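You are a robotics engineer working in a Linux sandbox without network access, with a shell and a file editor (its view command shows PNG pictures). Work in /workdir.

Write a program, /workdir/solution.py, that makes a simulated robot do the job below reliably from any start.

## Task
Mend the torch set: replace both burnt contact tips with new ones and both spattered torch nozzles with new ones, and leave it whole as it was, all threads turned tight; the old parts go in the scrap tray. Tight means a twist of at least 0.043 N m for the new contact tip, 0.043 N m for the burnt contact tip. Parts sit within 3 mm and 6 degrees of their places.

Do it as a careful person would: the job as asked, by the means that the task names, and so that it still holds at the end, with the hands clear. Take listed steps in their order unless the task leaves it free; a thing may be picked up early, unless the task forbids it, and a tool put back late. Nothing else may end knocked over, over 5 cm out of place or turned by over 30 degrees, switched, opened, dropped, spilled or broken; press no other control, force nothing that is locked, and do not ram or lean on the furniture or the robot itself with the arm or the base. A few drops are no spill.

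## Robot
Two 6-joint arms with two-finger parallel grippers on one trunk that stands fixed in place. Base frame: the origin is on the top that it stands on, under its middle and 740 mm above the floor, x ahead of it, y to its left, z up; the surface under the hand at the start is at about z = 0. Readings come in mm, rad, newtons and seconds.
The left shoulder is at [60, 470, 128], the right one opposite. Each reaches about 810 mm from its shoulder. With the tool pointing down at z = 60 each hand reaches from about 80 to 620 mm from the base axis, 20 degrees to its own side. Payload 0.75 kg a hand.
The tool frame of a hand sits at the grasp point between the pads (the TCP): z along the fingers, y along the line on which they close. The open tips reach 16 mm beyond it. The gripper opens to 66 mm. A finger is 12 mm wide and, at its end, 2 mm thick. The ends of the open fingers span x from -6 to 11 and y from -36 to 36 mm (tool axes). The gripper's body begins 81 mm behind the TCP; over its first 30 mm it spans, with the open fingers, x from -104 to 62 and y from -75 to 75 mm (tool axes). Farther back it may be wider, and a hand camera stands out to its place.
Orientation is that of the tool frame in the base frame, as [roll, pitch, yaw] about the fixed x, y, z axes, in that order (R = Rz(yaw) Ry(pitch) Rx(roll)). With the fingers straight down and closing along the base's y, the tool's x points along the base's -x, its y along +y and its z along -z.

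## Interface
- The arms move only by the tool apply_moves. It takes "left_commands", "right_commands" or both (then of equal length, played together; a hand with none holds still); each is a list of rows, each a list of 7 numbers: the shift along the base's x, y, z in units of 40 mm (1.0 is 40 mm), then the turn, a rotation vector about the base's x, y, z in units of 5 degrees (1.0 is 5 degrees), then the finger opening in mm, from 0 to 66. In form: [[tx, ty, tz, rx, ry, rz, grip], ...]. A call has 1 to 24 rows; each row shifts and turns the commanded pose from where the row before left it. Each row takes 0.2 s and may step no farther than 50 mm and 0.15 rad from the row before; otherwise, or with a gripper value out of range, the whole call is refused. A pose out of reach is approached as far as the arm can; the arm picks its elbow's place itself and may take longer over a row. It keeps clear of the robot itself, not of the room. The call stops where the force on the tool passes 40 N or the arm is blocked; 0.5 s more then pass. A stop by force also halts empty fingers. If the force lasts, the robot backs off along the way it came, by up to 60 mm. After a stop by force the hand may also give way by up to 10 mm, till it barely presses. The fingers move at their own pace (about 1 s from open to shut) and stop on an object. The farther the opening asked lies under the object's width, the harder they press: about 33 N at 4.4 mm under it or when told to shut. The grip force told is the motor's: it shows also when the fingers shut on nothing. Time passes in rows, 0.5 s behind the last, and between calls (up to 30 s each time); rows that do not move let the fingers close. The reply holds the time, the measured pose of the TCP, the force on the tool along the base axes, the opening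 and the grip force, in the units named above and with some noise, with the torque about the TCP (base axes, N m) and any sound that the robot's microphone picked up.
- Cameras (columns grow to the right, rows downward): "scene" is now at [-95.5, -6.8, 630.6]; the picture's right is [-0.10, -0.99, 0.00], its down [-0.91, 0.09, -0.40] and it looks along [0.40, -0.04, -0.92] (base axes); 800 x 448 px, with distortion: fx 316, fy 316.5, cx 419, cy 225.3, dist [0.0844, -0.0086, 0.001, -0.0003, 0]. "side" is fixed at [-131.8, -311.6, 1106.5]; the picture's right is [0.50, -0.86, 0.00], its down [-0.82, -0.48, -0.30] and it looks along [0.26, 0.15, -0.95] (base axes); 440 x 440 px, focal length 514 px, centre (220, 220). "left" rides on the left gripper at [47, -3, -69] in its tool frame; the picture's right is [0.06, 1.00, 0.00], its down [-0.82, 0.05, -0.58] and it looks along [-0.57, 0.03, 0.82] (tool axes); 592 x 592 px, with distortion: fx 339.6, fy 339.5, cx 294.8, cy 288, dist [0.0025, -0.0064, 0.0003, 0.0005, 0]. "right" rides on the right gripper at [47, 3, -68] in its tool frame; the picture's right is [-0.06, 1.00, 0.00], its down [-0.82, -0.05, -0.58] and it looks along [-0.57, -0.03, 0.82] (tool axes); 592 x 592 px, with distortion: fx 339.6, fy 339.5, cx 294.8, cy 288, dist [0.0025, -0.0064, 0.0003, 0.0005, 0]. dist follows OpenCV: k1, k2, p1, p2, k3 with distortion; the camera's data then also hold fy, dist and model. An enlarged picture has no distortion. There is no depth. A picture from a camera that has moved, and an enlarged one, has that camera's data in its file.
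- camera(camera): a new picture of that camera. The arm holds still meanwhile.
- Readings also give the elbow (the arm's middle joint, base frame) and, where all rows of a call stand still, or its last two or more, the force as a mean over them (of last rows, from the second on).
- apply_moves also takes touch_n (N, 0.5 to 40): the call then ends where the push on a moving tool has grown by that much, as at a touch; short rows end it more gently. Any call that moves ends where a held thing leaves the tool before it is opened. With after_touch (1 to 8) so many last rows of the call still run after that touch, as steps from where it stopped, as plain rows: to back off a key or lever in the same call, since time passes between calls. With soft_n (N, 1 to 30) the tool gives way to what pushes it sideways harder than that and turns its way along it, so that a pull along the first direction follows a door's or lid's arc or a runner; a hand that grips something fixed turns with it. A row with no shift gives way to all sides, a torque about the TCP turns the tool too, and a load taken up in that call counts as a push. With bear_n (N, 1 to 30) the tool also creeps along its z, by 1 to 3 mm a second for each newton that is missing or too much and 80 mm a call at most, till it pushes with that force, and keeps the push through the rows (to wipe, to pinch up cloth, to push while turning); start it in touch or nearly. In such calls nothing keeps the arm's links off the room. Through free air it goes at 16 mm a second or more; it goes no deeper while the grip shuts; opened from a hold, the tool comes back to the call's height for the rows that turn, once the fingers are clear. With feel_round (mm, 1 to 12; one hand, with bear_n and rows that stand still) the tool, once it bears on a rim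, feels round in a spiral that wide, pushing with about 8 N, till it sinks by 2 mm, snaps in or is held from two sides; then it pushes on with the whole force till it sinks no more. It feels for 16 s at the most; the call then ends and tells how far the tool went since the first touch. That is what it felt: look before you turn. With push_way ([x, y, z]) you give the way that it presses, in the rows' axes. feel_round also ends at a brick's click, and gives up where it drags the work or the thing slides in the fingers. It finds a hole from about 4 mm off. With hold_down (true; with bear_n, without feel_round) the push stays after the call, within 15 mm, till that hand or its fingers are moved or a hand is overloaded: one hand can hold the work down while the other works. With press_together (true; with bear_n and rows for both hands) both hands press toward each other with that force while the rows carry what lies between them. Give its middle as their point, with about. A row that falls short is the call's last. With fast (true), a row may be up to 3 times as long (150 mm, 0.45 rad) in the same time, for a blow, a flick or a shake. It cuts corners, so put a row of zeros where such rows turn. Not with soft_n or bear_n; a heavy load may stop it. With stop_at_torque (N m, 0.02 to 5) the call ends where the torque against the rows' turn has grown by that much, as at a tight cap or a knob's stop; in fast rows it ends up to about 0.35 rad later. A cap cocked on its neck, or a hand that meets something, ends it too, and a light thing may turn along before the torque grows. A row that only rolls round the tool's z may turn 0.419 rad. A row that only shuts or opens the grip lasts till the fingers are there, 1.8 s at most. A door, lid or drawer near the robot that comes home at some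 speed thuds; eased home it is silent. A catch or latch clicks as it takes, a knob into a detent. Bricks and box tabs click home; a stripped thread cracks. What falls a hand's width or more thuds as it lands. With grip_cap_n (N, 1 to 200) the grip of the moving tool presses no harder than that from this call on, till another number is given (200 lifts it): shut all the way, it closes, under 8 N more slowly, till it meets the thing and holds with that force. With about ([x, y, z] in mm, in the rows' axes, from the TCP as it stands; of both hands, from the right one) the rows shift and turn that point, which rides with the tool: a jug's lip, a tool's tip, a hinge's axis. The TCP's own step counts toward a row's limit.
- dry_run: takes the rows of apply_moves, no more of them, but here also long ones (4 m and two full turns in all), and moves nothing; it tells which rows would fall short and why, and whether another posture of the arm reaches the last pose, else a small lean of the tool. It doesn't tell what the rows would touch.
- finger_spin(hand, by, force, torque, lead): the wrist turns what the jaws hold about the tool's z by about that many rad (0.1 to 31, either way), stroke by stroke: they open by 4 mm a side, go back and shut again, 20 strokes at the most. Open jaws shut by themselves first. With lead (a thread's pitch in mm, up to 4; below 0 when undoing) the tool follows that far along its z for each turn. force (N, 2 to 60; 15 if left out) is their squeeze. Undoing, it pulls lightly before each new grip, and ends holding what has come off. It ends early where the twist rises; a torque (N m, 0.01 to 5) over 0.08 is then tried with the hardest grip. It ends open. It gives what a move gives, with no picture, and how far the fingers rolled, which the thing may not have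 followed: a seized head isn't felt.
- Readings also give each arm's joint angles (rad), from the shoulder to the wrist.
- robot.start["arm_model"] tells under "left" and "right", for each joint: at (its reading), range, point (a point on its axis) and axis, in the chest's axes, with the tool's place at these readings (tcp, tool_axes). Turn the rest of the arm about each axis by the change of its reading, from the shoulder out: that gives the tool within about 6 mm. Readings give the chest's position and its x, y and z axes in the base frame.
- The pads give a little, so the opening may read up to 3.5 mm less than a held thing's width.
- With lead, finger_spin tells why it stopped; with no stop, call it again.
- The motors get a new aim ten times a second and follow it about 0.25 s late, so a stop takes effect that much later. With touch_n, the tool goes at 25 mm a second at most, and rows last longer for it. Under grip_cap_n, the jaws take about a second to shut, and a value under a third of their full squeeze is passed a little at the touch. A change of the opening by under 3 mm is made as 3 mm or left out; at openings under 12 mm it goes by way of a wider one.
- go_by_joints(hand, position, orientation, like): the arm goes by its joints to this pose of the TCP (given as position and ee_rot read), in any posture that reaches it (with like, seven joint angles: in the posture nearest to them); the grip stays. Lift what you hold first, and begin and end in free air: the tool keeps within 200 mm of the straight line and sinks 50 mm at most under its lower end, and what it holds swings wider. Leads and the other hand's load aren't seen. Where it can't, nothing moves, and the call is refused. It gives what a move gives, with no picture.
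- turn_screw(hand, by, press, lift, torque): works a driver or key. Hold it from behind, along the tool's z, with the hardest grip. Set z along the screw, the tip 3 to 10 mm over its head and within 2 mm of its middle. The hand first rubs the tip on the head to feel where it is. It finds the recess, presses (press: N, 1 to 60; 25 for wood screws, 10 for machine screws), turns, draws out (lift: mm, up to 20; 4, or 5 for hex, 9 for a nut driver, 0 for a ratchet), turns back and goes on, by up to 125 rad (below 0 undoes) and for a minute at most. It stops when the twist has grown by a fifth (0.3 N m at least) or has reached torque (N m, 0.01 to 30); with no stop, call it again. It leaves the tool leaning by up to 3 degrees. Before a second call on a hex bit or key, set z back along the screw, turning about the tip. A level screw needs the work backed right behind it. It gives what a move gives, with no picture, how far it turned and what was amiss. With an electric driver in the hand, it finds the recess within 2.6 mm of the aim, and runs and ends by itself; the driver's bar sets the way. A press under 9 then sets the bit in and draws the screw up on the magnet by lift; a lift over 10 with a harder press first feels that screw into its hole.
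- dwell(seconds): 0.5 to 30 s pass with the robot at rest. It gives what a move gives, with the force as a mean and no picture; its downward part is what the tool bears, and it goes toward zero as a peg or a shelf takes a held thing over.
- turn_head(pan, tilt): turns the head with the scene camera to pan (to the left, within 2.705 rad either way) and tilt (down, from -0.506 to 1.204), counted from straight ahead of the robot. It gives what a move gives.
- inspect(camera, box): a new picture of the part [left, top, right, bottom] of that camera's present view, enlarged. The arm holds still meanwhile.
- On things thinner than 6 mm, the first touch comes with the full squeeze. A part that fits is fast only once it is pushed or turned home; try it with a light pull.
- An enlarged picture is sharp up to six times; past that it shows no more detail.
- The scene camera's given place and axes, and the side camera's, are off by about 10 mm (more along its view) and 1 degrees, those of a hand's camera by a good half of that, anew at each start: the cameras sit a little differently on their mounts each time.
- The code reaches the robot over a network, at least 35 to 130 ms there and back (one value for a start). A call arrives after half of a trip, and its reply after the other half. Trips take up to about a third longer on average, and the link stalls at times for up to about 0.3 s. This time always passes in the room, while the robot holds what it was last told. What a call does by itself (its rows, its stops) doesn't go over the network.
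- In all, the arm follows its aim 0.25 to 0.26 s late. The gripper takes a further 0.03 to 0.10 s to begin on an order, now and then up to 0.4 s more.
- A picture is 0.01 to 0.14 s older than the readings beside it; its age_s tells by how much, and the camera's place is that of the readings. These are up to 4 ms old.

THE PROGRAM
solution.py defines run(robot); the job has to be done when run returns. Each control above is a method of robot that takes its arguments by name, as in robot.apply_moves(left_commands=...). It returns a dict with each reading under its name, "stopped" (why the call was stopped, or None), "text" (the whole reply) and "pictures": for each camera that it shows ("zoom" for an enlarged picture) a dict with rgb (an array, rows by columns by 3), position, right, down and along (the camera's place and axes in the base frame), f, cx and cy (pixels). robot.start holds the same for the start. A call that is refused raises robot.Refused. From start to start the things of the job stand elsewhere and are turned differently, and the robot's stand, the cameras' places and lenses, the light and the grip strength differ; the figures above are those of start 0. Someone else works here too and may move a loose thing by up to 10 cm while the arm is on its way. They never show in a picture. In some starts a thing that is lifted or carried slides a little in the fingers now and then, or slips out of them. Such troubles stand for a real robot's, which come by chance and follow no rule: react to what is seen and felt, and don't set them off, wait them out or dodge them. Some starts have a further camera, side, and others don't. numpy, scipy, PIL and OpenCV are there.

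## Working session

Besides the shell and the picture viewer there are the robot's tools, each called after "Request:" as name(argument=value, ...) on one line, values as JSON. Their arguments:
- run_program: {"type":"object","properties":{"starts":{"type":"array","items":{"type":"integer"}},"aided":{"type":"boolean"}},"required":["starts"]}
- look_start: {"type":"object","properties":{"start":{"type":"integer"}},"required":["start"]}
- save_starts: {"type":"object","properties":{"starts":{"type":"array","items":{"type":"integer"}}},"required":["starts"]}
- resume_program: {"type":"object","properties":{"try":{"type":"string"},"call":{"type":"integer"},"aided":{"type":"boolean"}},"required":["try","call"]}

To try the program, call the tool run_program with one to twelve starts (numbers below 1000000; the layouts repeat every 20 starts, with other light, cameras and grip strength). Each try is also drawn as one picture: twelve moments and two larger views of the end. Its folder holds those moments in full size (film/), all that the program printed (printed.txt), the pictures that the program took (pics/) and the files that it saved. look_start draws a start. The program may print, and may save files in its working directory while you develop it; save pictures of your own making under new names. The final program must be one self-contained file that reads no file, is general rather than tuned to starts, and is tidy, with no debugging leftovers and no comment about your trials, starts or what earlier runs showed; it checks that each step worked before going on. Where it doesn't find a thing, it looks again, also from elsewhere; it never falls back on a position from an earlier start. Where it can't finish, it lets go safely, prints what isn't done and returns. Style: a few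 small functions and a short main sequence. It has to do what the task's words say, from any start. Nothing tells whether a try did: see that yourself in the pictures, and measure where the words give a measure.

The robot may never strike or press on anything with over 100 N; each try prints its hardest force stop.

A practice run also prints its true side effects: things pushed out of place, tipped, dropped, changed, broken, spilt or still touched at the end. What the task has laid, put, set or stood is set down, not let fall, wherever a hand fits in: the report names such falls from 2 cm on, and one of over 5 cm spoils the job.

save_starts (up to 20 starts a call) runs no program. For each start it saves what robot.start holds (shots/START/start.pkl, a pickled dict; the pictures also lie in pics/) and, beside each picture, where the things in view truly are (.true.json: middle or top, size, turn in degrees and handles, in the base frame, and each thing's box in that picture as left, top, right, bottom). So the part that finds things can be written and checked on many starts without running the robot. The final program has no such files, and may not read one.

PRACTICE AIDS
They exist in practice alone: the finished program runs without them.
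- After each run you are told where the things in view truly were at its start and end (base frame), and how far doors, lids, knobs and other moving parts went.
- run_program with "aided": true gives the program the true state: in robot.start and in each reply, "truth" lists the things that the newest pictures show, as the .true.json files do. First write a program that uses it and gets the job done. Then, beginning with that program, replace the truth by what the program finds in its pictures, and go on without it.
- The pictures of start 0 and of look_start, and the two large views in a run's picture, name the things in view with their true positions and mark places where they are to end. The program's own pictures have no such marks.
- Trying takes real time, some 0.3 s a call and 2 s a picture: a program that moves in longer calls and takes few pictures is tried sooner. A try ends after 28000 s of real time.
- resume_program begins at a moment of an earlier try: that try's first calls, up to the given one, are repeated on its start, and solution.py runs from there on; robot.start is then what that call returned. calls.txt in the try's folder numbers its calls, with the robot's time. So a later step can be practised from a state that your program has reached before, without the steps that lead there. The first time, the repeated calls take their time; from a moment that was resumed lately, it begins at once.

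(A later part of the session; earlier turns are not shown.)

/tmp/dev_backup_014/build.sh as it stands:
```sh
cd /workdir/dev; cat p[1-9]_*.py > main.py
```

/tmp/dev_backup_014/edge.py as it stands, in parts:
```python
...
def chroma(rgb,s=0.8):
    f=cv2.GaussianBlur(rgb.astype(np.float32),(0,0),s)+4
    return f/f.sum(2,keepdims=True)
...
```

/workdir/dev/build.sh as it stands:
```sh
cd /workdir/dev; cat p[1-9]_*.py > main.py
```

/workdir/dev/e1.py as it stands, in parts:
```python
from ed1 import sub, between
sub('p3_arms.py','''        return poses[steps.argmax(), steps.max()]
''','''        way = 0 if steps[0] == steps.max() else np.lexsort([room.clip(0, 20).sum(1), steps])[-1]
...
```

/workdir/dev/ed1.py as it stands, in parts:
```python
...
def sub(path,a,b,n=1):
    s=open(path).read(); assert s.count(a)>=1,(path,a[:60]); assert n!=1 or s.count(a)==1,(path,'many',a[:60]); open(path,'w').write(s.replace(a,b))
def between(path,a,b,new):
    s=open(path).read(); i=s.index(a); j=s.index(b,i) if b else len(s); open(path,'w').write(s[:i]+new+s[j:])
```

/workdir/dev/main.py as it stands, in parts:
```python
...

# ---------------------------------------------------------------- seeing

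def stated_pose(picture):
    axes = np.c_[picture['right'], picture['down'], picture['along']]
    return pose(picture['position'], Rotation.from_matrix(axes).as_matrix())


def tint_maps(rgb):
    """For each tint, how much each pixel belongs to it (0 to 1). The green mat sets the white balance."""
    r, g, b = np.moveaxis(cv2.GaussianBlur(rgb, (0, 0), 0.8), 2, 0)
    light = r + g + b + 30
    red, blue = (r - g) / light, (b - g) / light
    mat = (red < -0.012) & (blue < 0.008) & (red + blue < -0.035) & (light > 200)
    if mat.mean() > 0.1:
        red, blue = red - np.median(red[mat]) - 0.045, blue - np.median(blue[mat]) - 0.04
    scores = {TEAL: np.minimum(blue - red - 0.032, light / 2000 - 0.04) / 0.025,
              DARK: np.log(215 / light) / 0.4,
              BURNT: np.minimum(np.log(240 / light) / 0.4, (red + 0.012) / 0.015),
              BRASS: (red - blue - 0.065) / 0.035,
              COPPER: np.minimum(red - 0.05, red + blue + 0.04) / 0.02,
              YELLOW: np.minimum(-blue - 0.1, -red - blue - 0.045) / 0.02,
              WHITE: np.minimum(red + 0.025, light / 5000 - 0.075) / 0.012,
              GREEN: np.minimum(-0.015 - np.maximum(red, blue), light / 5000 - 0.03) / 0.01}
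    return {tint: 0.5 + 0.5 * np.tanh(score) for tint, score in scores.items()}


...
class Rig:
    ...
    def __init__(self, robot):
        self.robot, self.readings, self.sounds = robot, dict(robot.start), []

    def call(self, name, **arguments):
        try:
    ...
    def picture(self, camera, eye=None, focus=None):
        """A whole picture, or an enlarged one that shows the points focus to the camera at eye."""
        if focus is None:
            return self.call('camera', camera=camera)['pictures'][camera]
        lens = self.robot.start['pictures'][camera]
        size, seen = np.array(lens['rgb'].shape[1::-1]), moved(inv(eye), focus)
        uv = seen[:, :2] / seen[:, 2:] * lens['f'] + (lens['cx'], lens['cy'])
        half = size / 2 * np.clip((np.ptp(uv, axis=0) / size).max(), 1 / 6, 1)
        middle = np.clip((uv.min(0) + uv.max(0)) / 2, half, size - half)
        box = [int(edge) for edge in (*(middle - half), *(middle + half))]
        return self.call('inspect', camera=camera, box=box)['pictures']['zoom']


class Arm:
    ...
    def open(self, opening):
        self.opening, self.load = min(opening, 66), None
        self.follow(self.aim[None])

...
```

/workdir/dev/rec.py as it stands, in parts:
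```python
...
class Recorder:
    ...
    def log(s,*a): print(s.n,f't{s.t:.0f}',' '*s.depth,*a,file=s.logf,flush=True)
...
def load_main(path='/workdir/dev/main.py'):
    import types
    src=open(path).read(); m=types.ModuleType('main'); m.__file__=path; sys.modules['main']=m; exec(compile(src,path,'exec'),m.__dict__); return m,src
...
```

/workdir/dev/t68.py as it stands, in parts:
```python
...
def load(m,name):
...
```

```bash
cd /workdir/dev; cat rec.py; cat t76.py; cat t77.py; cat summ.py; ls /workdir; ls /workdir/shots | wc -l
```

```text
"""Development wrapper: records calls, logs the program's steps to log.txt, can replay an earlier try up to a call."""
import sys, pickle, time, traceback, functools, io, contextlib, os
import numpy as np, cv2
np.set_printoptions(precision=1, suppress=True, linewidth=220)
class Done(BaseException): pass
def pack(reply):
    r=dict(reply)
    if r.get('pictures'):
        r['pictures']={k:{**p,'rgb':cv2.imencode('.png',np.asarray(p['rgb']),[cv2.IMWRITE_PNG_COMPRESSION,1])[1]} for k,p in r['pictures'].items()}
    return r
def unpack(reply):
    r=dict(reply)
    if r.get('pictures'):
        r['pictures']={k:{**p,'rgb':cv2.imdecode(p['rgb'],cv2.IMREAD_COLOR)} for k,p in r['pictures'].items()}
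    return r
def read(folder):
    out=[]
    with open(folder+'/rec.pkl','rb') as f:
        while True:
            try: out.append(pickle.load(f))
            except Exception: return out
class Refused(Exception): pass
class Recorder:
    def __init__(s,robot,replay=None,upto=0,out='.'):
        s.robot=robot; s.n=0; s.Refused=robot.Refused if robot else Refused; s.old=read(replay) if replay else None; s.upto=upto
        s.start=unpack(s.old[0][2]) if replay else robot.start
        s.f=open(out+'/rec.pkl','wb') if robot else None; s.logf=open(out+'/log.txt','w'); s.t=0; s.truth={}; s.depth=0; s.last=s.start
        if s.f: pickle.dump(('start',{},pack(s.start)),s.f)
    def log(s,*a): print(s.n,f't{s.t:.0f}',' '*s.depth,*a,file=s.logf,flush=True)
    def __getattr__(s,name):
        def call(**k):
            if s.old and s.n<s.upto:
                if s.n+1>=len(s.old): raise Done
                nm,kk,r=s.old[s.n+1]
                if nm!=name: s.log('DIVERGED',nm,name); raise Done
                s.n+=1
                if s.f: pickle.dump((nm,kk,r),s.f)
                if 'refused' in r: raise s.Refused(r['refused'])
                r=unpack(r)
            else:
                if not s.robot: raise Done
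                try: r=getattr(s.robot,name)(**k)
                except s.Refused as e:
                    s.n+=1; pickle.dump((name,k,{'refused':str(e)}),s.f); s.log('REFUSED',name,e); raise
                s.n+=1; pickle.dump((name,k,pack(r)),s.f); s.f.flush()
            s.t=r.get('time',s.t); s.last=r
            if r.get('stopped'): s.log('STOP',r['stopped'][:200])
            for l in r.get('text','').split('\n'):
                if 'heard' in l or 'sound' in l or 'fell short' in l: s.log('TEXT',l[:150])
            return r
        return call
def dv(m,a,b):
    v=m.untwist(m.inv(a)@b); return np.r_[v[:3],np.degrees(v[3:])]
def instrument(m,R):
    def wrap(owner,name,show=None,enter=None):
        f=getattr(owner,name,None)
        if f is None: return
        @functools.wraps(f)
        def g(*a,**k):
            if enter: R.log('>',name,enter(*a,**k)); R.depth+=1
            try: r=f(*a,**k)
            except m.Trouble as e:
                if not getattr(e,'seen',0): R.log('TROUBLE',name,e); e.seen=1
                raise
            finally:
                if enter: R.depth-=1
            if show:
                t=show(r,*a,**k)
                if t is not None: R.log(name,t)
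            return r
        setattr(owner,name,g)
    P=lambda T:T[:3,3]
    wrap(m,'fit',lambda r,v,b,T,*a,**k:f'{r[1]:.2f} {dv(m,T,r[0])} at {P(r[0])}')
    wrap(m.Arm,'learn',lambda r,a,T:f'{a.side} err {a.error[:6]*1e3} {a.error[6:]} res {[round(float(m.apart(a.links(q)[2],T)),1) for q,T in a.sightings[-5:]]}')
    wrap(m.Arm,'glide',lambda r,a,T,*x,**k:f"{a.side[0]} {P(T)} miss {P(a.pose)-P(T)} {np.degrees(m.angle(a.pose,T)):.1f} dq {((a.q-a.joints(T))*1e3).round()} F {a.reading('contact_force')}")
    wrap(m.Arm,'creep',lambda r,a,T:f"{a.side[0]} miss {P(a.pose)-P(T)} F {a.reading('contact_force')}")
    wrap(m.Arm,'roll',lambda r,a,x,*y,**k:f"{x:.1f} q6 {a.q[5]:.2f} p {P(a.pose)} Tz {a.reading('ft_torque')[2]} F {a.reading('contact_force')} w {a.reading('width')}")
    wrap(m.Arm,'shut',lambda r,a,*x,**k:f"w {a.reading('width')} f {a.reading('gripper_force')} p {P(a.pose)}")
    wrap(m.Arm,'travel',None,lambda a,T,*x,**k:f'{a.side} {P(T)} z {T[:3,2].round(1)} q {a.joints(T)}')
    wrap(m,'plan',lambda r,*a,**k:'none' if r.arm is None else f'room {r.room:.1f} {r.arm.side} {P(r.part.pose)} toolz {(r.part.pose@r.grasp.tool)[:3,2]} w {r.grasp.width} o {r.grasp.opening:.0f} skew {np.degrees(m.angle(r.grasp.tool,r.grasp.held)):.0f} cost {r.grasp.cost:.1f}')
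    wrap(m,'watch',lambda r,b,a,n:f'{P(r)-P(n.pose)} lean {np.degrees(r[:2,2])}')
    wrap(m.Bench,'check',lambda r,b,n,kind,body:f'{n.side} {kind.name} {"new" if body is kind.new else "old"} {r and round(n.parts[-1].pose[2,3],1)}')
    wrap(m.Bench,'survey',lambda r,b,*a,**k:f"tray {None if b.tray is None else P(b.tray)} holder {None if b.holder is None else P(b.holder)} leaflet {b.leaflet and P(b.leaflet[0])} "+' '.join(f'{p.kind.name[0]}{P(p.pose)}{p.pose[:3,2]}' for p in b.loose),lambda *a,**k:'')
    for n in('scrap','renew'): wrap(m,n,None,lambda b,neck,kind:f'{getattr(neck,"side",neck)} {kind.name}')
    for n in('prepare','pick','grab','put_on','discard','lay_aside','unscrew','tighten','push_home','free_hands','line_up'): wrap(m,n,None,lambda *a,**k:'')
    for n in('locate','calibrate','search'): wrap(m.Bench,n,None,lambda *a,**k:'')
def load_main(path='/workdir/dev/main.py'):
    import types
    src=open(path).read(); m=types.ModuleType('main'); m.__file__=path; sys.modules['main']=m; exec(compile(src,path,'exec'),m.__dict__); return m,src
def go(robot,entry=None,replay=None,upto=0,out='.',path='/workdir/dev/main.py'):
    m,src=load_main(path); R=Recorder(robot,replay,upto,out); instrument(m,R); t0=time.time()
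    import harvest; harvest.hook(m,R,out)
    if robot: open(out+'/main_copy.py','w').write(src)
    try: (entry or (lambda m,R:m.run(R)))(m,R)
    except Done: pass
    except Exception as e:
        R.log(traceback.format_exc()); print('CRASH',repr(e)[:150])
    R.log('END real',round(time.time()-t0))
    return m,R
import cv2,numpy as np,glob,pickle,os
out=pickle.load(open('tmp/casts.pkl','rb')) if os.path.exists('tmp/casts.pkl') else {}
for f in glob.glob('/workdir/runs/*/pics/000_scene.png')+glob.glob('/workdir/shots/*/pics/000_scene.png'):
    s=f.split('/')[3].split('start')[-1]
    for c in('scene','left','right','side'):
        if (s,c) in out: continue
        im=cv2.imread(f.replace('scene',c))
        if im is None: continue
        b,g,r=im.reshape(-1,3).mean(0); G=im[...,1].astype(np.float32)
        hp=G-cv2.GaussianBlur(G,(0,0),1); e1=np.hypot(*np.gradient(cv2.GaussianBlur(G,(0,0),.7))); e2=np.hypot(*np.gradient(cv2.GaussianBlur(G,(0,0),3)))
        out[s,c]=(f.replace('scene',c),np.log(r/g),np.log(b/g),g,np.median(abs(hp))*1.48,np.percentile(e1,99.7)/np.percentile(e2,99.7))
pickle.dump(out,open('tmp/casts.pkl','wb'))
np.set_printoptions(precision=2,suppress=True,linewidth=200)
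for c in('scene','left','right','side'):
    ks=[k for k in out if k[1]==c]; A=np.array([out[k][1:] for k in ks]); print(c,len(ks))
    for j,nm in enumerate(('r/g','b/g','g','noise','sharp')):
        o=np.argsort(A[:,j]); print('  ',nm,np.percentile(A[:,j],[5,50,95]),' '.join(f'{ks[i][0]}:{A[i,j]:.2f}' for i in [*o[:3],*o[-4:]]))
import cv2,numpy as np,pickle
out=pickle.load(open('tmp/casts.pkl','rb'))
np.set_printoptions(precision=3,suppress=True,linewidth=200)
def mat(rgb):
    r,g,b=np.moveaxis(cv2.GaussianBlur(rgb,(0,0),0.8),2,0); light=r+g+b+30; red,blue=(r-g)/light,(b-g)/light
    return (red<-0.012)&(blue<0.008)&(red+blue<-0.035)&(light>200)
for c in('scene','left','right'):
    rows=[];ks=[]
    for k,v in out.items():
        if k[1]!=c: continue
        rgb=np.float32(cv2.imread(v[0])[::2,::2,::-1]); mean=rgb.mean((0,1)); g=np.exp([-.055,0,-.1])*mean[1]/mean
        M=mat(np.float32(rgb*g)); med=np.median(rgb[M],0) if M.any() else np.ones(3); med=rgb[M].mean(0) if M.any() else med
        rows.append([M.mean(),mat(rgb).mean(),np.log(med[0]/med[1]),np.log(med[2]/med[1]),v[1],v[2],med[1]]); ks.append(k[0])
    A=np.array(rows); print(c,'matshare',np.percentile(A[:,0],[0,1,50]),np.percentile(A[:,1],[0,1,50]),'matG',np.percentile(A[:,6],[0,5,50,95,100]))
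    for nm,x in(('mat r',A[:,2]),('mat b',A[:,3]),('res r',A[:,2]-A[:,4]),('res b',A[:,3]-A[:,5])): print('  ',nm,np.percentile(x,[0,1,16,50,84,99,100]))
import sys,re,glob,os
for f in sorted(glob.glob(f'/workdir/runs/{sys.argv[1]}_start*'),key=os.path.getmtime):
    L=open(f+'/log.txt').read().split('\n')
    print('==',f.split('/')[-1],L[-2][:40])
    for l in L:
        if re.search(r'TROUBLE|REFUSED|Traceback|Error|fell short|crack|thud',l) or ('STOP' in l and 'torque grew' not in l): print('  ',re.sub(' +',' ',l)[:150])
dev
pics
runs
shots
solution.py
start0
220
```

```bash
cd /workdir/dev; cat > x15.py <<'EOF'
from ed1 import sub, between
sub('p2_see.py','''def tint_maps(rgb):
    """For each tint, how much each pixel belongs to it (0 to 1). The green mat sets the white balance."""
    r, g, b = np.moveaxis(cv2.GaussianBlur(rgb, (0, 0), 0.8), 2, 0)
    light = r + g + b + 30
    red, blue = (r - g) / light, (b - g) / light
    mat = (red < -0.012) & (blue < 0.008) & (red + blue < -0.035) & (light > 200)
    if mat.mean() > 0.1:
''','''def chroma(rgb):
    """Each pixel's brightness, its red and its blue beyond its green, and whether it looks like the green mat."""
    r, g, b = np.moveaxis(cv2.GaussianBlur(rgb, (0, 0), 0.8), 2, 0)
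    light = r + g + b + 30
    red, blue = (r - g) / light, (b - g) / light
    return light, red, blue, (red < -0.012) & (blue < 0.008) & (red + blue < -0.035) & (light > 200)


def white_balance(picture):
    """The gains that free a camera of its colour cast: roughly by a whole picture, then by the mat in it."""
    rgb = np.asarray(picture['rgb'], np.float32)
    gains = np.float32(ROOM_COLOUR) / rgb.mean((0, 1))
    mat = chroma(rgb * gains / gains.mean())[3]
    if mat.mean() > 0.1:
        gains = np.float32(MAT_COLOUR) / rgb[mat].mean(0)
    return gains / gains.mean()


def tint_maps(rgb):
    """For each tint, how much each pixel belongs to it (0 to 1), judged against the mat."""
    light, red, blue, mat = chroma(rgb)
    if mat.mean() > 0.1:
''')
sub('p2_see.py','''# ---------------------------------------------------------------- seeing

''','''# ---------------------------------------------------------------- seeing

ROOM_COLOUR, MAT_COLOUR = (0.946, 1, 0.905), (0.864, 1, 0.879)


''')
sub('p3_arms.py','''        self.robot, self.readings, self.sounds = robot, dict(robot.start), []
''','''        self.robot, self.readings, self.sounds = robot, dict(robot.start), []
        self.gains = {camera: white_balance(picture) for camera, picture in robot.start['pictures'].items()}
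''')
sub('p3_arms.py','''        """A whole picture, or an enlarged one that shows the points focus to the camera at eye."""
        if focus is None:
            return self.call('camera', camera=camera)['pictures'][camera]
        lens = self.robot.start['pictures'][camera]
''','''        """A balanced picture: a whole one, or an enlarged one that shows the points focus to the camera at eye."""
        if focus is None:
            picture = self.call('camera', camera=camera)['pictures'][camera]
        else:
            picture = self.call('inspect', camera=camera, box=self.box(camera, eye, focus))['pictures']['zoom']
        gains = self.gains[camera]
        return {**picture, 'rgb': np.minimum(picture['rgb'] * gains, 255 * gains.min())}

    def box(self, camera, eye, focus):
        lens = self.robot.start['pictures'][camera]
''')
sub('p3_arms.py','''        box = [int(edge) for edge in (*(middle - half), *(middle + half))]
        return self.call('inspect', camera=camera, box=box)['pictures']['zoom']
''','''        return [int(edge) for edge in (*(middle - half), *(middle + half))]
''')
EOF
cat ed1.py; python x15.py && sh build.sh && awk 'length>120' main.py | head; python t53.py; cat harvest.py | head -40
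```

```text
import re
def sub(path,a,b,n=1):
    s=open(path).read(); assert s.count(a)>=1,(path,a[:60]); assert n!=1 or s.count(a)==1,(path,'many',a[:60]); open(path,'w').write(s.replace(a,b))
def between(path,a,b,new):
    s=open(path).read(); i=s.index(a); j=s.index(b,i) if b else len(s); open(path,'w').write(s[:i]+new+s[j:])
unused def __init__
unused def __init__
unused def __init__
unused def __init__
unused var _ 324
unused var _ 1202
unused var _ 1256
unused var _ 1278
unused var _ 1293
unused var _ 1328
unused var _ 1338
unused var _ 380
unused var _ 405
unused var _ 405
unused var _ 423
unused var _ 423
unused var _ 671
unused var _ 680
unused var _ 1373
unused var _ 1373
unused var _ 587
unused var _ 652
unused var _ 929
unused var _ 273
unused var _ 593
unused var _ 399
"""replays tries (or hooks into live ones) and stores the pictures and inputs of check / watch / loose-part looks"""
import rec,sys,pickle,glob,os,numpy as np
def hook(m,R,folder):
    f=open(folder+'/looks.pkl','wb'); init=m.View.__init__; made=[]
    def put(d,views):
        d.update(n=R.n,truth=R.last.get('truth'),views=[(rec.pack({'pictures':{'p':p}}),T,c) for p,T,c in views]); pickle.dump(d,f); f.flush()
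    def vi(v,picture,T,cover=()):
        init(v,picture,T,cover); v.made=(picture,T,list(cover)); made.append(v.made); del made[:-2]
    m.View.__init__=vi
    P=lambda p:(p.kind.name,p.body is p.kind.new,p.pose)
    ck=m.Bench.check
    def check(b,neck,kind,body):
        r=ck(b,neck,kind,body); put(dict(what='check',neck=neck.pose,side=neck.side,kind=kind.name,new=body is kind.new,res=r),made[-1:]); return r
    m.Bench.check=check
    w=m.watch
    def watch(b,arm,neck):
        d=dict(what='watch',part=P(arm.load._replace(pose=arm.pose@arm.load.pose)),neck=neck.pose,parts=[P(p) for p in neck.parts],arm=arm.pose,res=None)
        try: d['res']=w(b,arm,neck); return d['res']
        finally: put(d,made[-2:])
    m.watch=watch
    fl=m.fit_loose
    def fit_loose(v,*a):
        r=fl(v,*a); body,T=a if len(a)==2 else a[0][1:]; k=m.TIP if body is m.TIP.new or body is m.TIP.old else m.NOZZLE
        put(dict(what='pick' if v.T[2,3]<200 else 'loose',part=(k.name,body is k.new,T),res=r),[v.made]); return r
    m.fit_loose=fit_loose
def harvest(folder):
    import io,contextlib
    d='/workdir/dev/tmp/'+os.path.basename(folder); os.makedirs(d,exist_ok=True)
    with contextlib.redirect_stdout(io.StringIO()): rec.go(None,None,folder,10**6,d,folder+'/main_copy.py')
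def looks(pattern,what):
    for f in sorted(glob.glob(f'/workdir/dev/tmp/{pattern}/looks.pkl')+glob.glob(f'/workdir/runs/{pattern}/looks.pkl')):
        with open(f,'rb') as h:
            while True:
                try: ds=pickle.load(h)
                except EOFError: break
                for d in ds if isinstance(ds,list) else [ds]:
                    if d['what']==what: d['run']=f.split('/')[-2]; yield d
def views(m,d): return [m.View(rec.unpack(p)['pictures']['p'],T,c) for p,T,c in d['views']]
def part(m,p):
    k=m.TIP if p[0]==m.TIP.name else m.NOZZLE; return m.Part(k,k.new if p[1] else k.old,p[2])
```

```bash
cd /workdir/dev; sed -i "s/cv2.imencode('.png',np.asarray(p\['rgb'\]),/cv2.imencode('.png',np.asarray(p['rgb']).astype(np.uint8),/" rec.py; cat > t78.py <<'EOF'
import cv2,numpy as np,pickle,rec
m,_=rec.load_main()
out=pickle.load(open('tmp/casts.pkl','rb'))
np.set_printoptions(precision=3,suppress=True,linewidth=200)
tiles=[]
for c in('scene','left','right'):
    rows=[];ks=[]
    for k,v in out.items():
        if k[1]!=c: continue
        rgb=cv2.imread(v[0])[...,::-1]; g=m.white_balance({'rgb':rgb}); bal=np.minimum(rgb*g,255*g.min())
        l,r,b,M=m.chroma(bal)
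        rows.append([*g,M.mean(),np.median(r[M]),np.median(b[M])]); ks.append(k)
    A=np.array(rows); print(c,bal.dtype); print(np.percentile(A,[0,1,16,50,84,99,100],axis=0))
    for i in np.argsort(-abs(np.log(A[:,:3])).max(1))[:2]:
        rgb=cv2.imread(out[ks[i]][0])[...,::-1]; g=A[i,:3]; bal=np.uint8(np.minimum(rgb*g,255*g.min())); print(ks[i],g)
        tiles.append(np.vstack([cv2.resize(x,(300,220)) for x in (rgb,bal)]))
cv2.imwrite('m.png',np.hstack(tiles)[...,::-1])
EOF
python t78.py
```

```text
scene float32
[[ 0.691  0.971  0.925  0.173 -0.058 -0.048]
 [ 0.928  0.979  0.939  0.185 -0.052 -0.046]
 [ 0.98   0.99   0.979  0.221 -0.048 -0.043]
 [ 1.003  0.996  1.001  0.275 -0.047 -0.043]
 [ 1.026  1.002  1.022  0.331 -0.046 -0.042]
 [ 1.075  1.019  1.071  0.373 -0.046 -0.041]
 [ 1.089  1.029  1.28   0.462 -0.017 -0.028]]
('6036', 'scene') [0.691 1.029 1.28 ]
('4029', 'scene') [0.906 1.022 1.071]
left float32
[[ 0.906  0.97   0.911  0.21  -0.048 -0.051]
 [ 0.921  0.982  0.935  0.214 -0.048 -0.047]
 [ 0.974  0.994  0.977  0.234 -0.047 -0.042]
 [ 0.999  1.001  1.001  0.269 -0.046 -0.041]
 [ 1.023  1.007  1.024  0.318 -0.045 -0.04 ]
 [ 1.067  1.019  1.067  0.34  -0.044 -0.04 ]
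 [ 1.11   1.041  1.09   0.35  -0.043 -0.039]]
('278', 'left') [1.11 0.97 0.92]
('127', 'left') [0.906 1.004 1.09 ]
right float32
[[ 0.919  0.965  0.923  0.218 -0.05  -0.051]
 [ 0.942  0.983  0.938  0.228 -0.046 -0.048]
 [ 0.974  0.995  0.976  0.313 -0.046 -0.044]
 [ 0.996  1.002  1.     0.37  -0.045 -0.042]
 [ 1.023  1.008  1.024  0.408 -0.044 -0.041]
 [ 1.07   1.018  1.061  0.448 -0.042 -0.04 ]
 [ 1.086  1.031  1.07   0.461 -0.041 -0.04 ]]
('6019', 'right') [0.919 1.015 1.066]
('4031', 'right') [1.086 0.982 0.932]
```

View /workdir/dev/m.png

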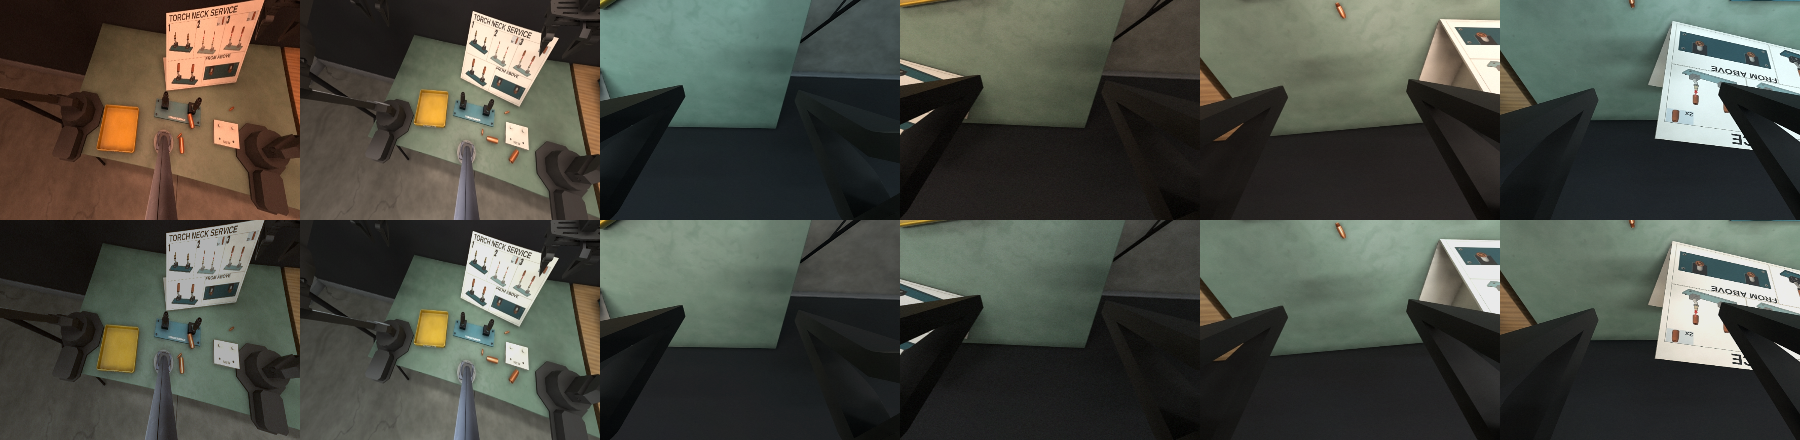

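```bash
cd /workdir/dev; cat > t79.py <<'EOF'
import cv2,numpy as np,pickle,rec
m,_=rec.load_main()
out=pickle.load(open('tmp/casts.pkl','rb'))
np.set_printoptions(precision=3,suppress=True,linewidth=200)
tiles=[];rows=[];ks=[]
for k,v in out.items():
    if k[1]!='scene': continue
    rgb=cv2.imread(v[0])[...,::-1]; g=m.white_balance({'rgb':rgb}); bal=np.minimum(rgb*g,255*g.min())
    l,r,b,M=m.chroma(bal); l0,r0,b0,M0=m.chroma(np.float32(rgb))
    rows.append([*g,M.mean(),np.median(r[M]),np.median(b[M]),M0.mean(),np.median(r0[M0]) if M0.any() else 0]); ks.append(k)
A=np.array(rows); o=np.argsort(A[:,4])
for i in [*o[:2],*o[-3:]]:
    rgb=cv2.imread(out[ks[i]][0])[...,::-1]; g=np.float32(A[i,:3]); bal=np.minimum(rgb*g,255*g.min()); print(ks[i],A[i])
    M=m.chroma(bal)[3]
    tiles.append(np.vstack([cv2.resize(np.uint8(x),(360,200)) for x in (rgb,bal,np.dstack([M*255]*3))]))
cv2.imwrite('m.png',np.hstack(tiles)[...,::-1])
EOF
python t79.py
```

```text
('100015', 'scene') [ 0.993  1.019  0.988  0.192 -0.058 -0.046  0.18  -0.051]
('4029', 'scene') [ 0.906  1.022  1.071  0.231 -0.053 -0.048  0.174 -0.019]
('297', 'scene') [ 0.96   0.998  1.042  0.284 -0.045 -0.041  0.297 -0.035]
('150', 'scene') [ 1.043  0.991  0.966  0.314 -0.045 -0.042  0.316 -0.06 ]
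('411', 'scene') [ 0.971  1.027  1.003  0.462 -0.017 -0.028  0.182 -0.045]
```

View /workdir/dev/m.png

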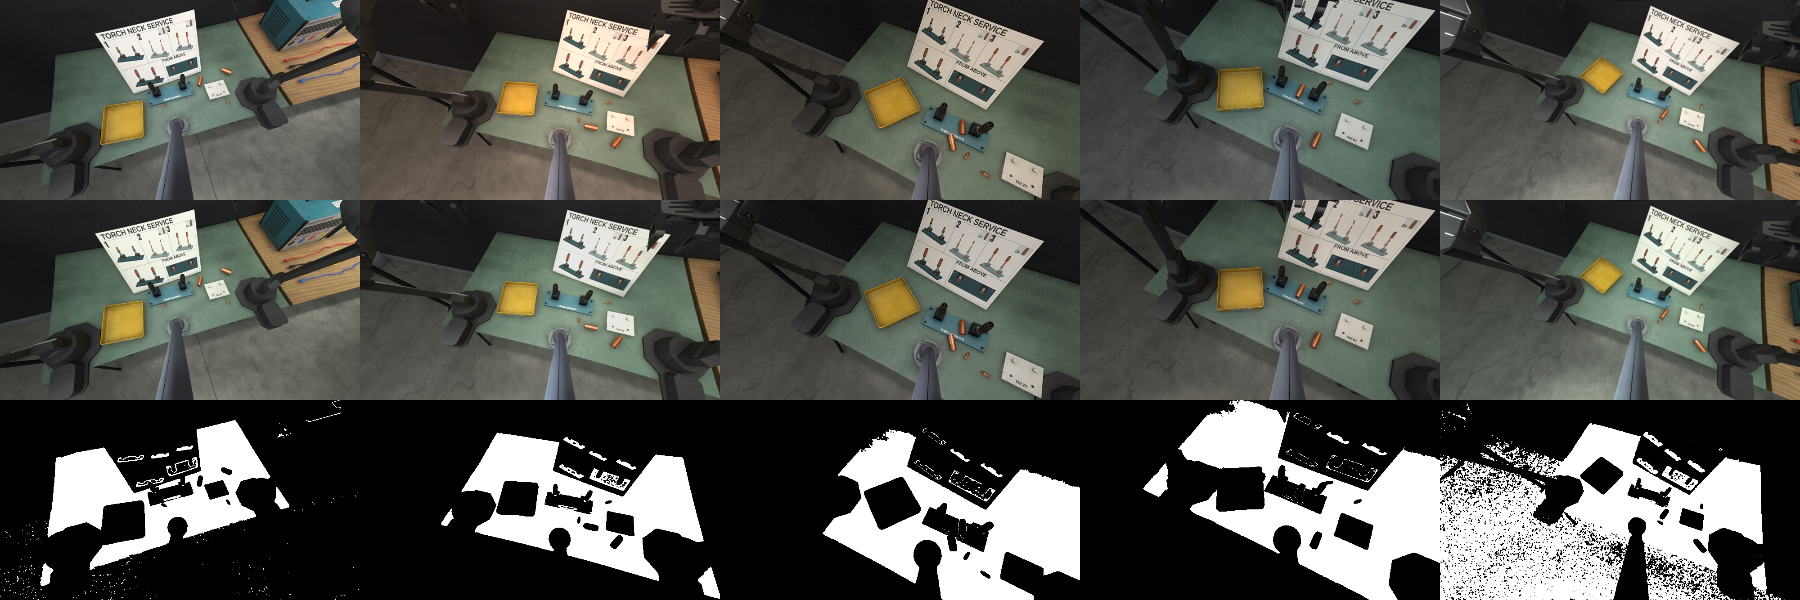

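```bash
cd /workdir/dev; cat > x16.py <<'EOF'
from ed1 import sub, between
between('p2_see.py','def chroma(rgb):','    if mat.mean() > 0.1:\n        red, blue','''def chroma(rgb):
    """Each pixel's brightness, and its red and its blue beyond its green."""
    r, g, b = np.moveaxis(cv2.GaussianBlur(rgb, (0, 0), 0.8), 2, 0)
    light = r + g + b + 30
    return light, (r - g) / light, (b - g) / light


def white_balance(picture):
    """The gains that free a camera of its colour cast. The greenest part of the picture is taken as the mat."""
    rgb = np.asarray(picture['rgb'], np.float32)
    _, red, blue = chroma(rgb * ROOM_COLOUR / rgb.mean((0, 1)))
    green = -np.maximum(red, blue)
    gains = MAT_COLOUR / rgb[green >= np.percentile(green, 87)].mean(0)
    return gains / gains.mean()


def tint_maps(rgb):
    """For each tint, how much each pixel belongs to it (0 to 1), judged against the green mat."""
    light, red, blue = chroma(rgb)
    mat = (red < -0.012) & (blue < 0.008) & (red + blue < -0.035) & (light > 200)
''')
sub('p2_see.py','ROOM_COLOUR, MAT_COLOUR = (0.946, 1, 0.905), (0.864, 1, 0.879)','ROOM_COLOUR, MAT_COLOUR = np.float32([(85, 90, 81), (103, 120, 105)])')
EOF
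python x16.py; sh build.sh; cat > t79.py <<'EOF'
import cv2,numpy as np,pickle,rec
m,_=rec.load_main()
out=pickle.load(open('tmp/casts.pkl','rb'))
np.set_printoptions(precision=3,suppress=True,linewidth=200)
def mat(rgb):
    light,red,blue=m.chroma(rgb); return red,blue,(red < -0.012) & (blue < 0.008) & (red + blue < -0.035) & (light > 200)
tiles=[]
for c in('scene','left','right'):
    rows=[];ks=[]
    for k,v in out.items():
        if k[1]!=c: continue
        rgb=cv2.imread(v[0])[...,::-1]; g=m.white_balance({'rgb':rgb}); bal=np.minimum(rgb*g,255*g.min())
        r,b,M=mat(bal); r0,b0,M0=mat(np.float32(rgb))
        rows.append([*g,M.mean(),np.median(r[M]),np.median(b[M]),M.mean()-M0.mean()]); ks.append(k)
    A=np.array(rows); print(c,bal.dtype); print(np.percentile(A,[0,1,16,50,84,99,100],axis=0)); o=np.argsort(A[:,4]+A[:,5])
    for i in [o[0],o[-1]]:
        rgb=cv2.imread(out[ks[i]][0])[...,::-1]; g=np.float32(A[i,:3]); bal=np.minimum(rgb*g,255*g.min()); print(ks[i],A[i])
        M=mat(bal)[2]
        tiles.append(np.vstack([cv2.resize(np.uint8(x),(300,180)) for x in (rgb,bal,np.dstack([M*255]*3))]))
cv2.imwrite('m.png',np.hstack(tiles)[...,::-1])
EOF
python t79.py
```

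```text
scene float32
[[ 0.685  0.965  0.932  0.17  -0.047 -0.041 -0.261]
 [ 0.933  0.972  0.944  0.181 -0.046 -0.04  -0.058]
 [ 0.981  0.982  0.985  0.218 -0.045 -0.039 -0.012]
 [ 1.004  0.989  1.008  0.271 -0.044 -0.038 -0.006]
 [ 1.028  0.995  1.029  0.326 -0.043 -0.037 -0.002]
 [ 1.077  1.004  1.08   0.366 -0.042 -0.035  0.003]
 [ 1.091  1.009  1.306  0.387 -0.042 -0.034  0.257]]
('5012', 'scene') [ 1.04   0.988  0.972  0.176 -0.047 -0.041 -0.002]
('474', 'scene') [ 1.022  0.986  0.991  0.373 -0.042 -0.034 -0.006]
left float32
[[ 0.914  0.962  0.91   0.209 -0.045 -0.041 -0.104]
 [ 0.927  0.975  0.939  0.213 -0.045 -0.04  -0.061]
 [ 0.978  0.988  0.98   0.233 -0.044 -0.039 -0.003]
 [ 1.004  0.994  1.002  0.265 -0.043 -0.038 -0.   ]
 [ 1.027  1.001  1.027  0.316 -0.041 -0.038  0.   ]
 [ 1.074  1.013  1.071  0.337 -0.04  -0.036  0.049]
 [ 1.123  1.034  1.091  0.343 -0.039 -0.036  0.112]]
('251', 'left') [ 0.986  1.005  1.009  0.256 -0.045 -0.039  0.001]
('112', 'left') [ 1.026  0.984  0.99   0.321 -0.04  -0.036 -0.003]
right float32
[[ 0.922  0.958  0.931  0.205 -0.046 -0.04  -0.05 ]
 [ 0.939  0.978  0.943  0.221 -0.045 -0.04  -0.038]
 [ 0.975  0.989  0.983  0.307 -0.044 -0.039 -0.014]
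 [ 0.997  0.995  1.007  0.366 -0.043 -0.038 -0.002]
 [ 1.024  1.001  1.03   0.406 -0.042 -0.037  0.   ]
 [ 1.073  1.012  1.066  0.446 -0.04  -0.035  0.004]
 [ 1.088  1.016  1.078  0.461 -0.04  -0.034  0.096]]
('6004', 'right') [ 0.963  1.014  1.023  0.216 -0.045 -0.04  -0.002]
('287', 'right') [ 1.033  0.993  0.974  0.364 -0.041 -0.034 -0.   ]
```

View /workdir/dev/m.png

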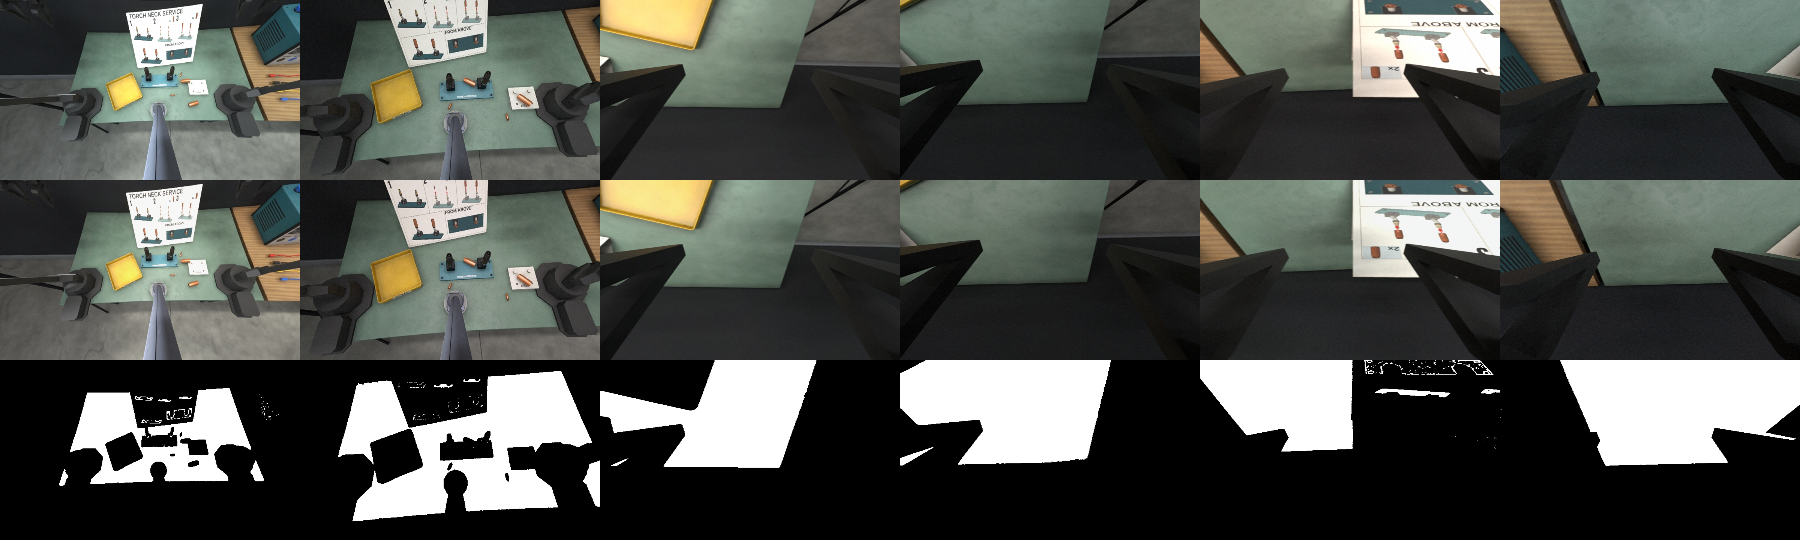

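```bash
cd /workdir/dev; sed -i 's/(103, 120, 105)/(102, 120, 104)/' p2_see.py; sh build.sh; awk 'length>120' main.py | head; cat /workdir/solution.py; cat >> t79.py <<'EOF'
EOF
sed -i 's/o=np.argsort(A\[:,4\]+A\[:,5\])/o=np.argsort(A[:,6])/' t79.py; python t79.py | grep "^("; df -h /workdir | tail -1
```

```text
import sys
sys.path.insert(0,'/workdir/dev')
import rec
def run(robot):
    rec.go(robot)
('60', 'scene') [ 1.039  0.972  0.989  0.289 -0.047 -0.042 -0.258]
('6036', 'scene') [ 0.683  1.016  1.302  0.259 -0.048 -0.037  0.259]
('278', 'left') [ 1.12   0.969  0.912  0.33  -0.043 -0.043 -0.104]
('127', 'left') [ 0.911  1.002  1.087  0.317 -0.043 -0.04   0.113]
('293', 'right') [ 0.974  1.     1.026  0.341 -0.047 -0.043 -0.045]
('6019', 'right') [ 0.919  1.013  1.068  0.407 -0.045 -0.041  0.097]
/dev/vda        252G   31G   51G  38% /
```

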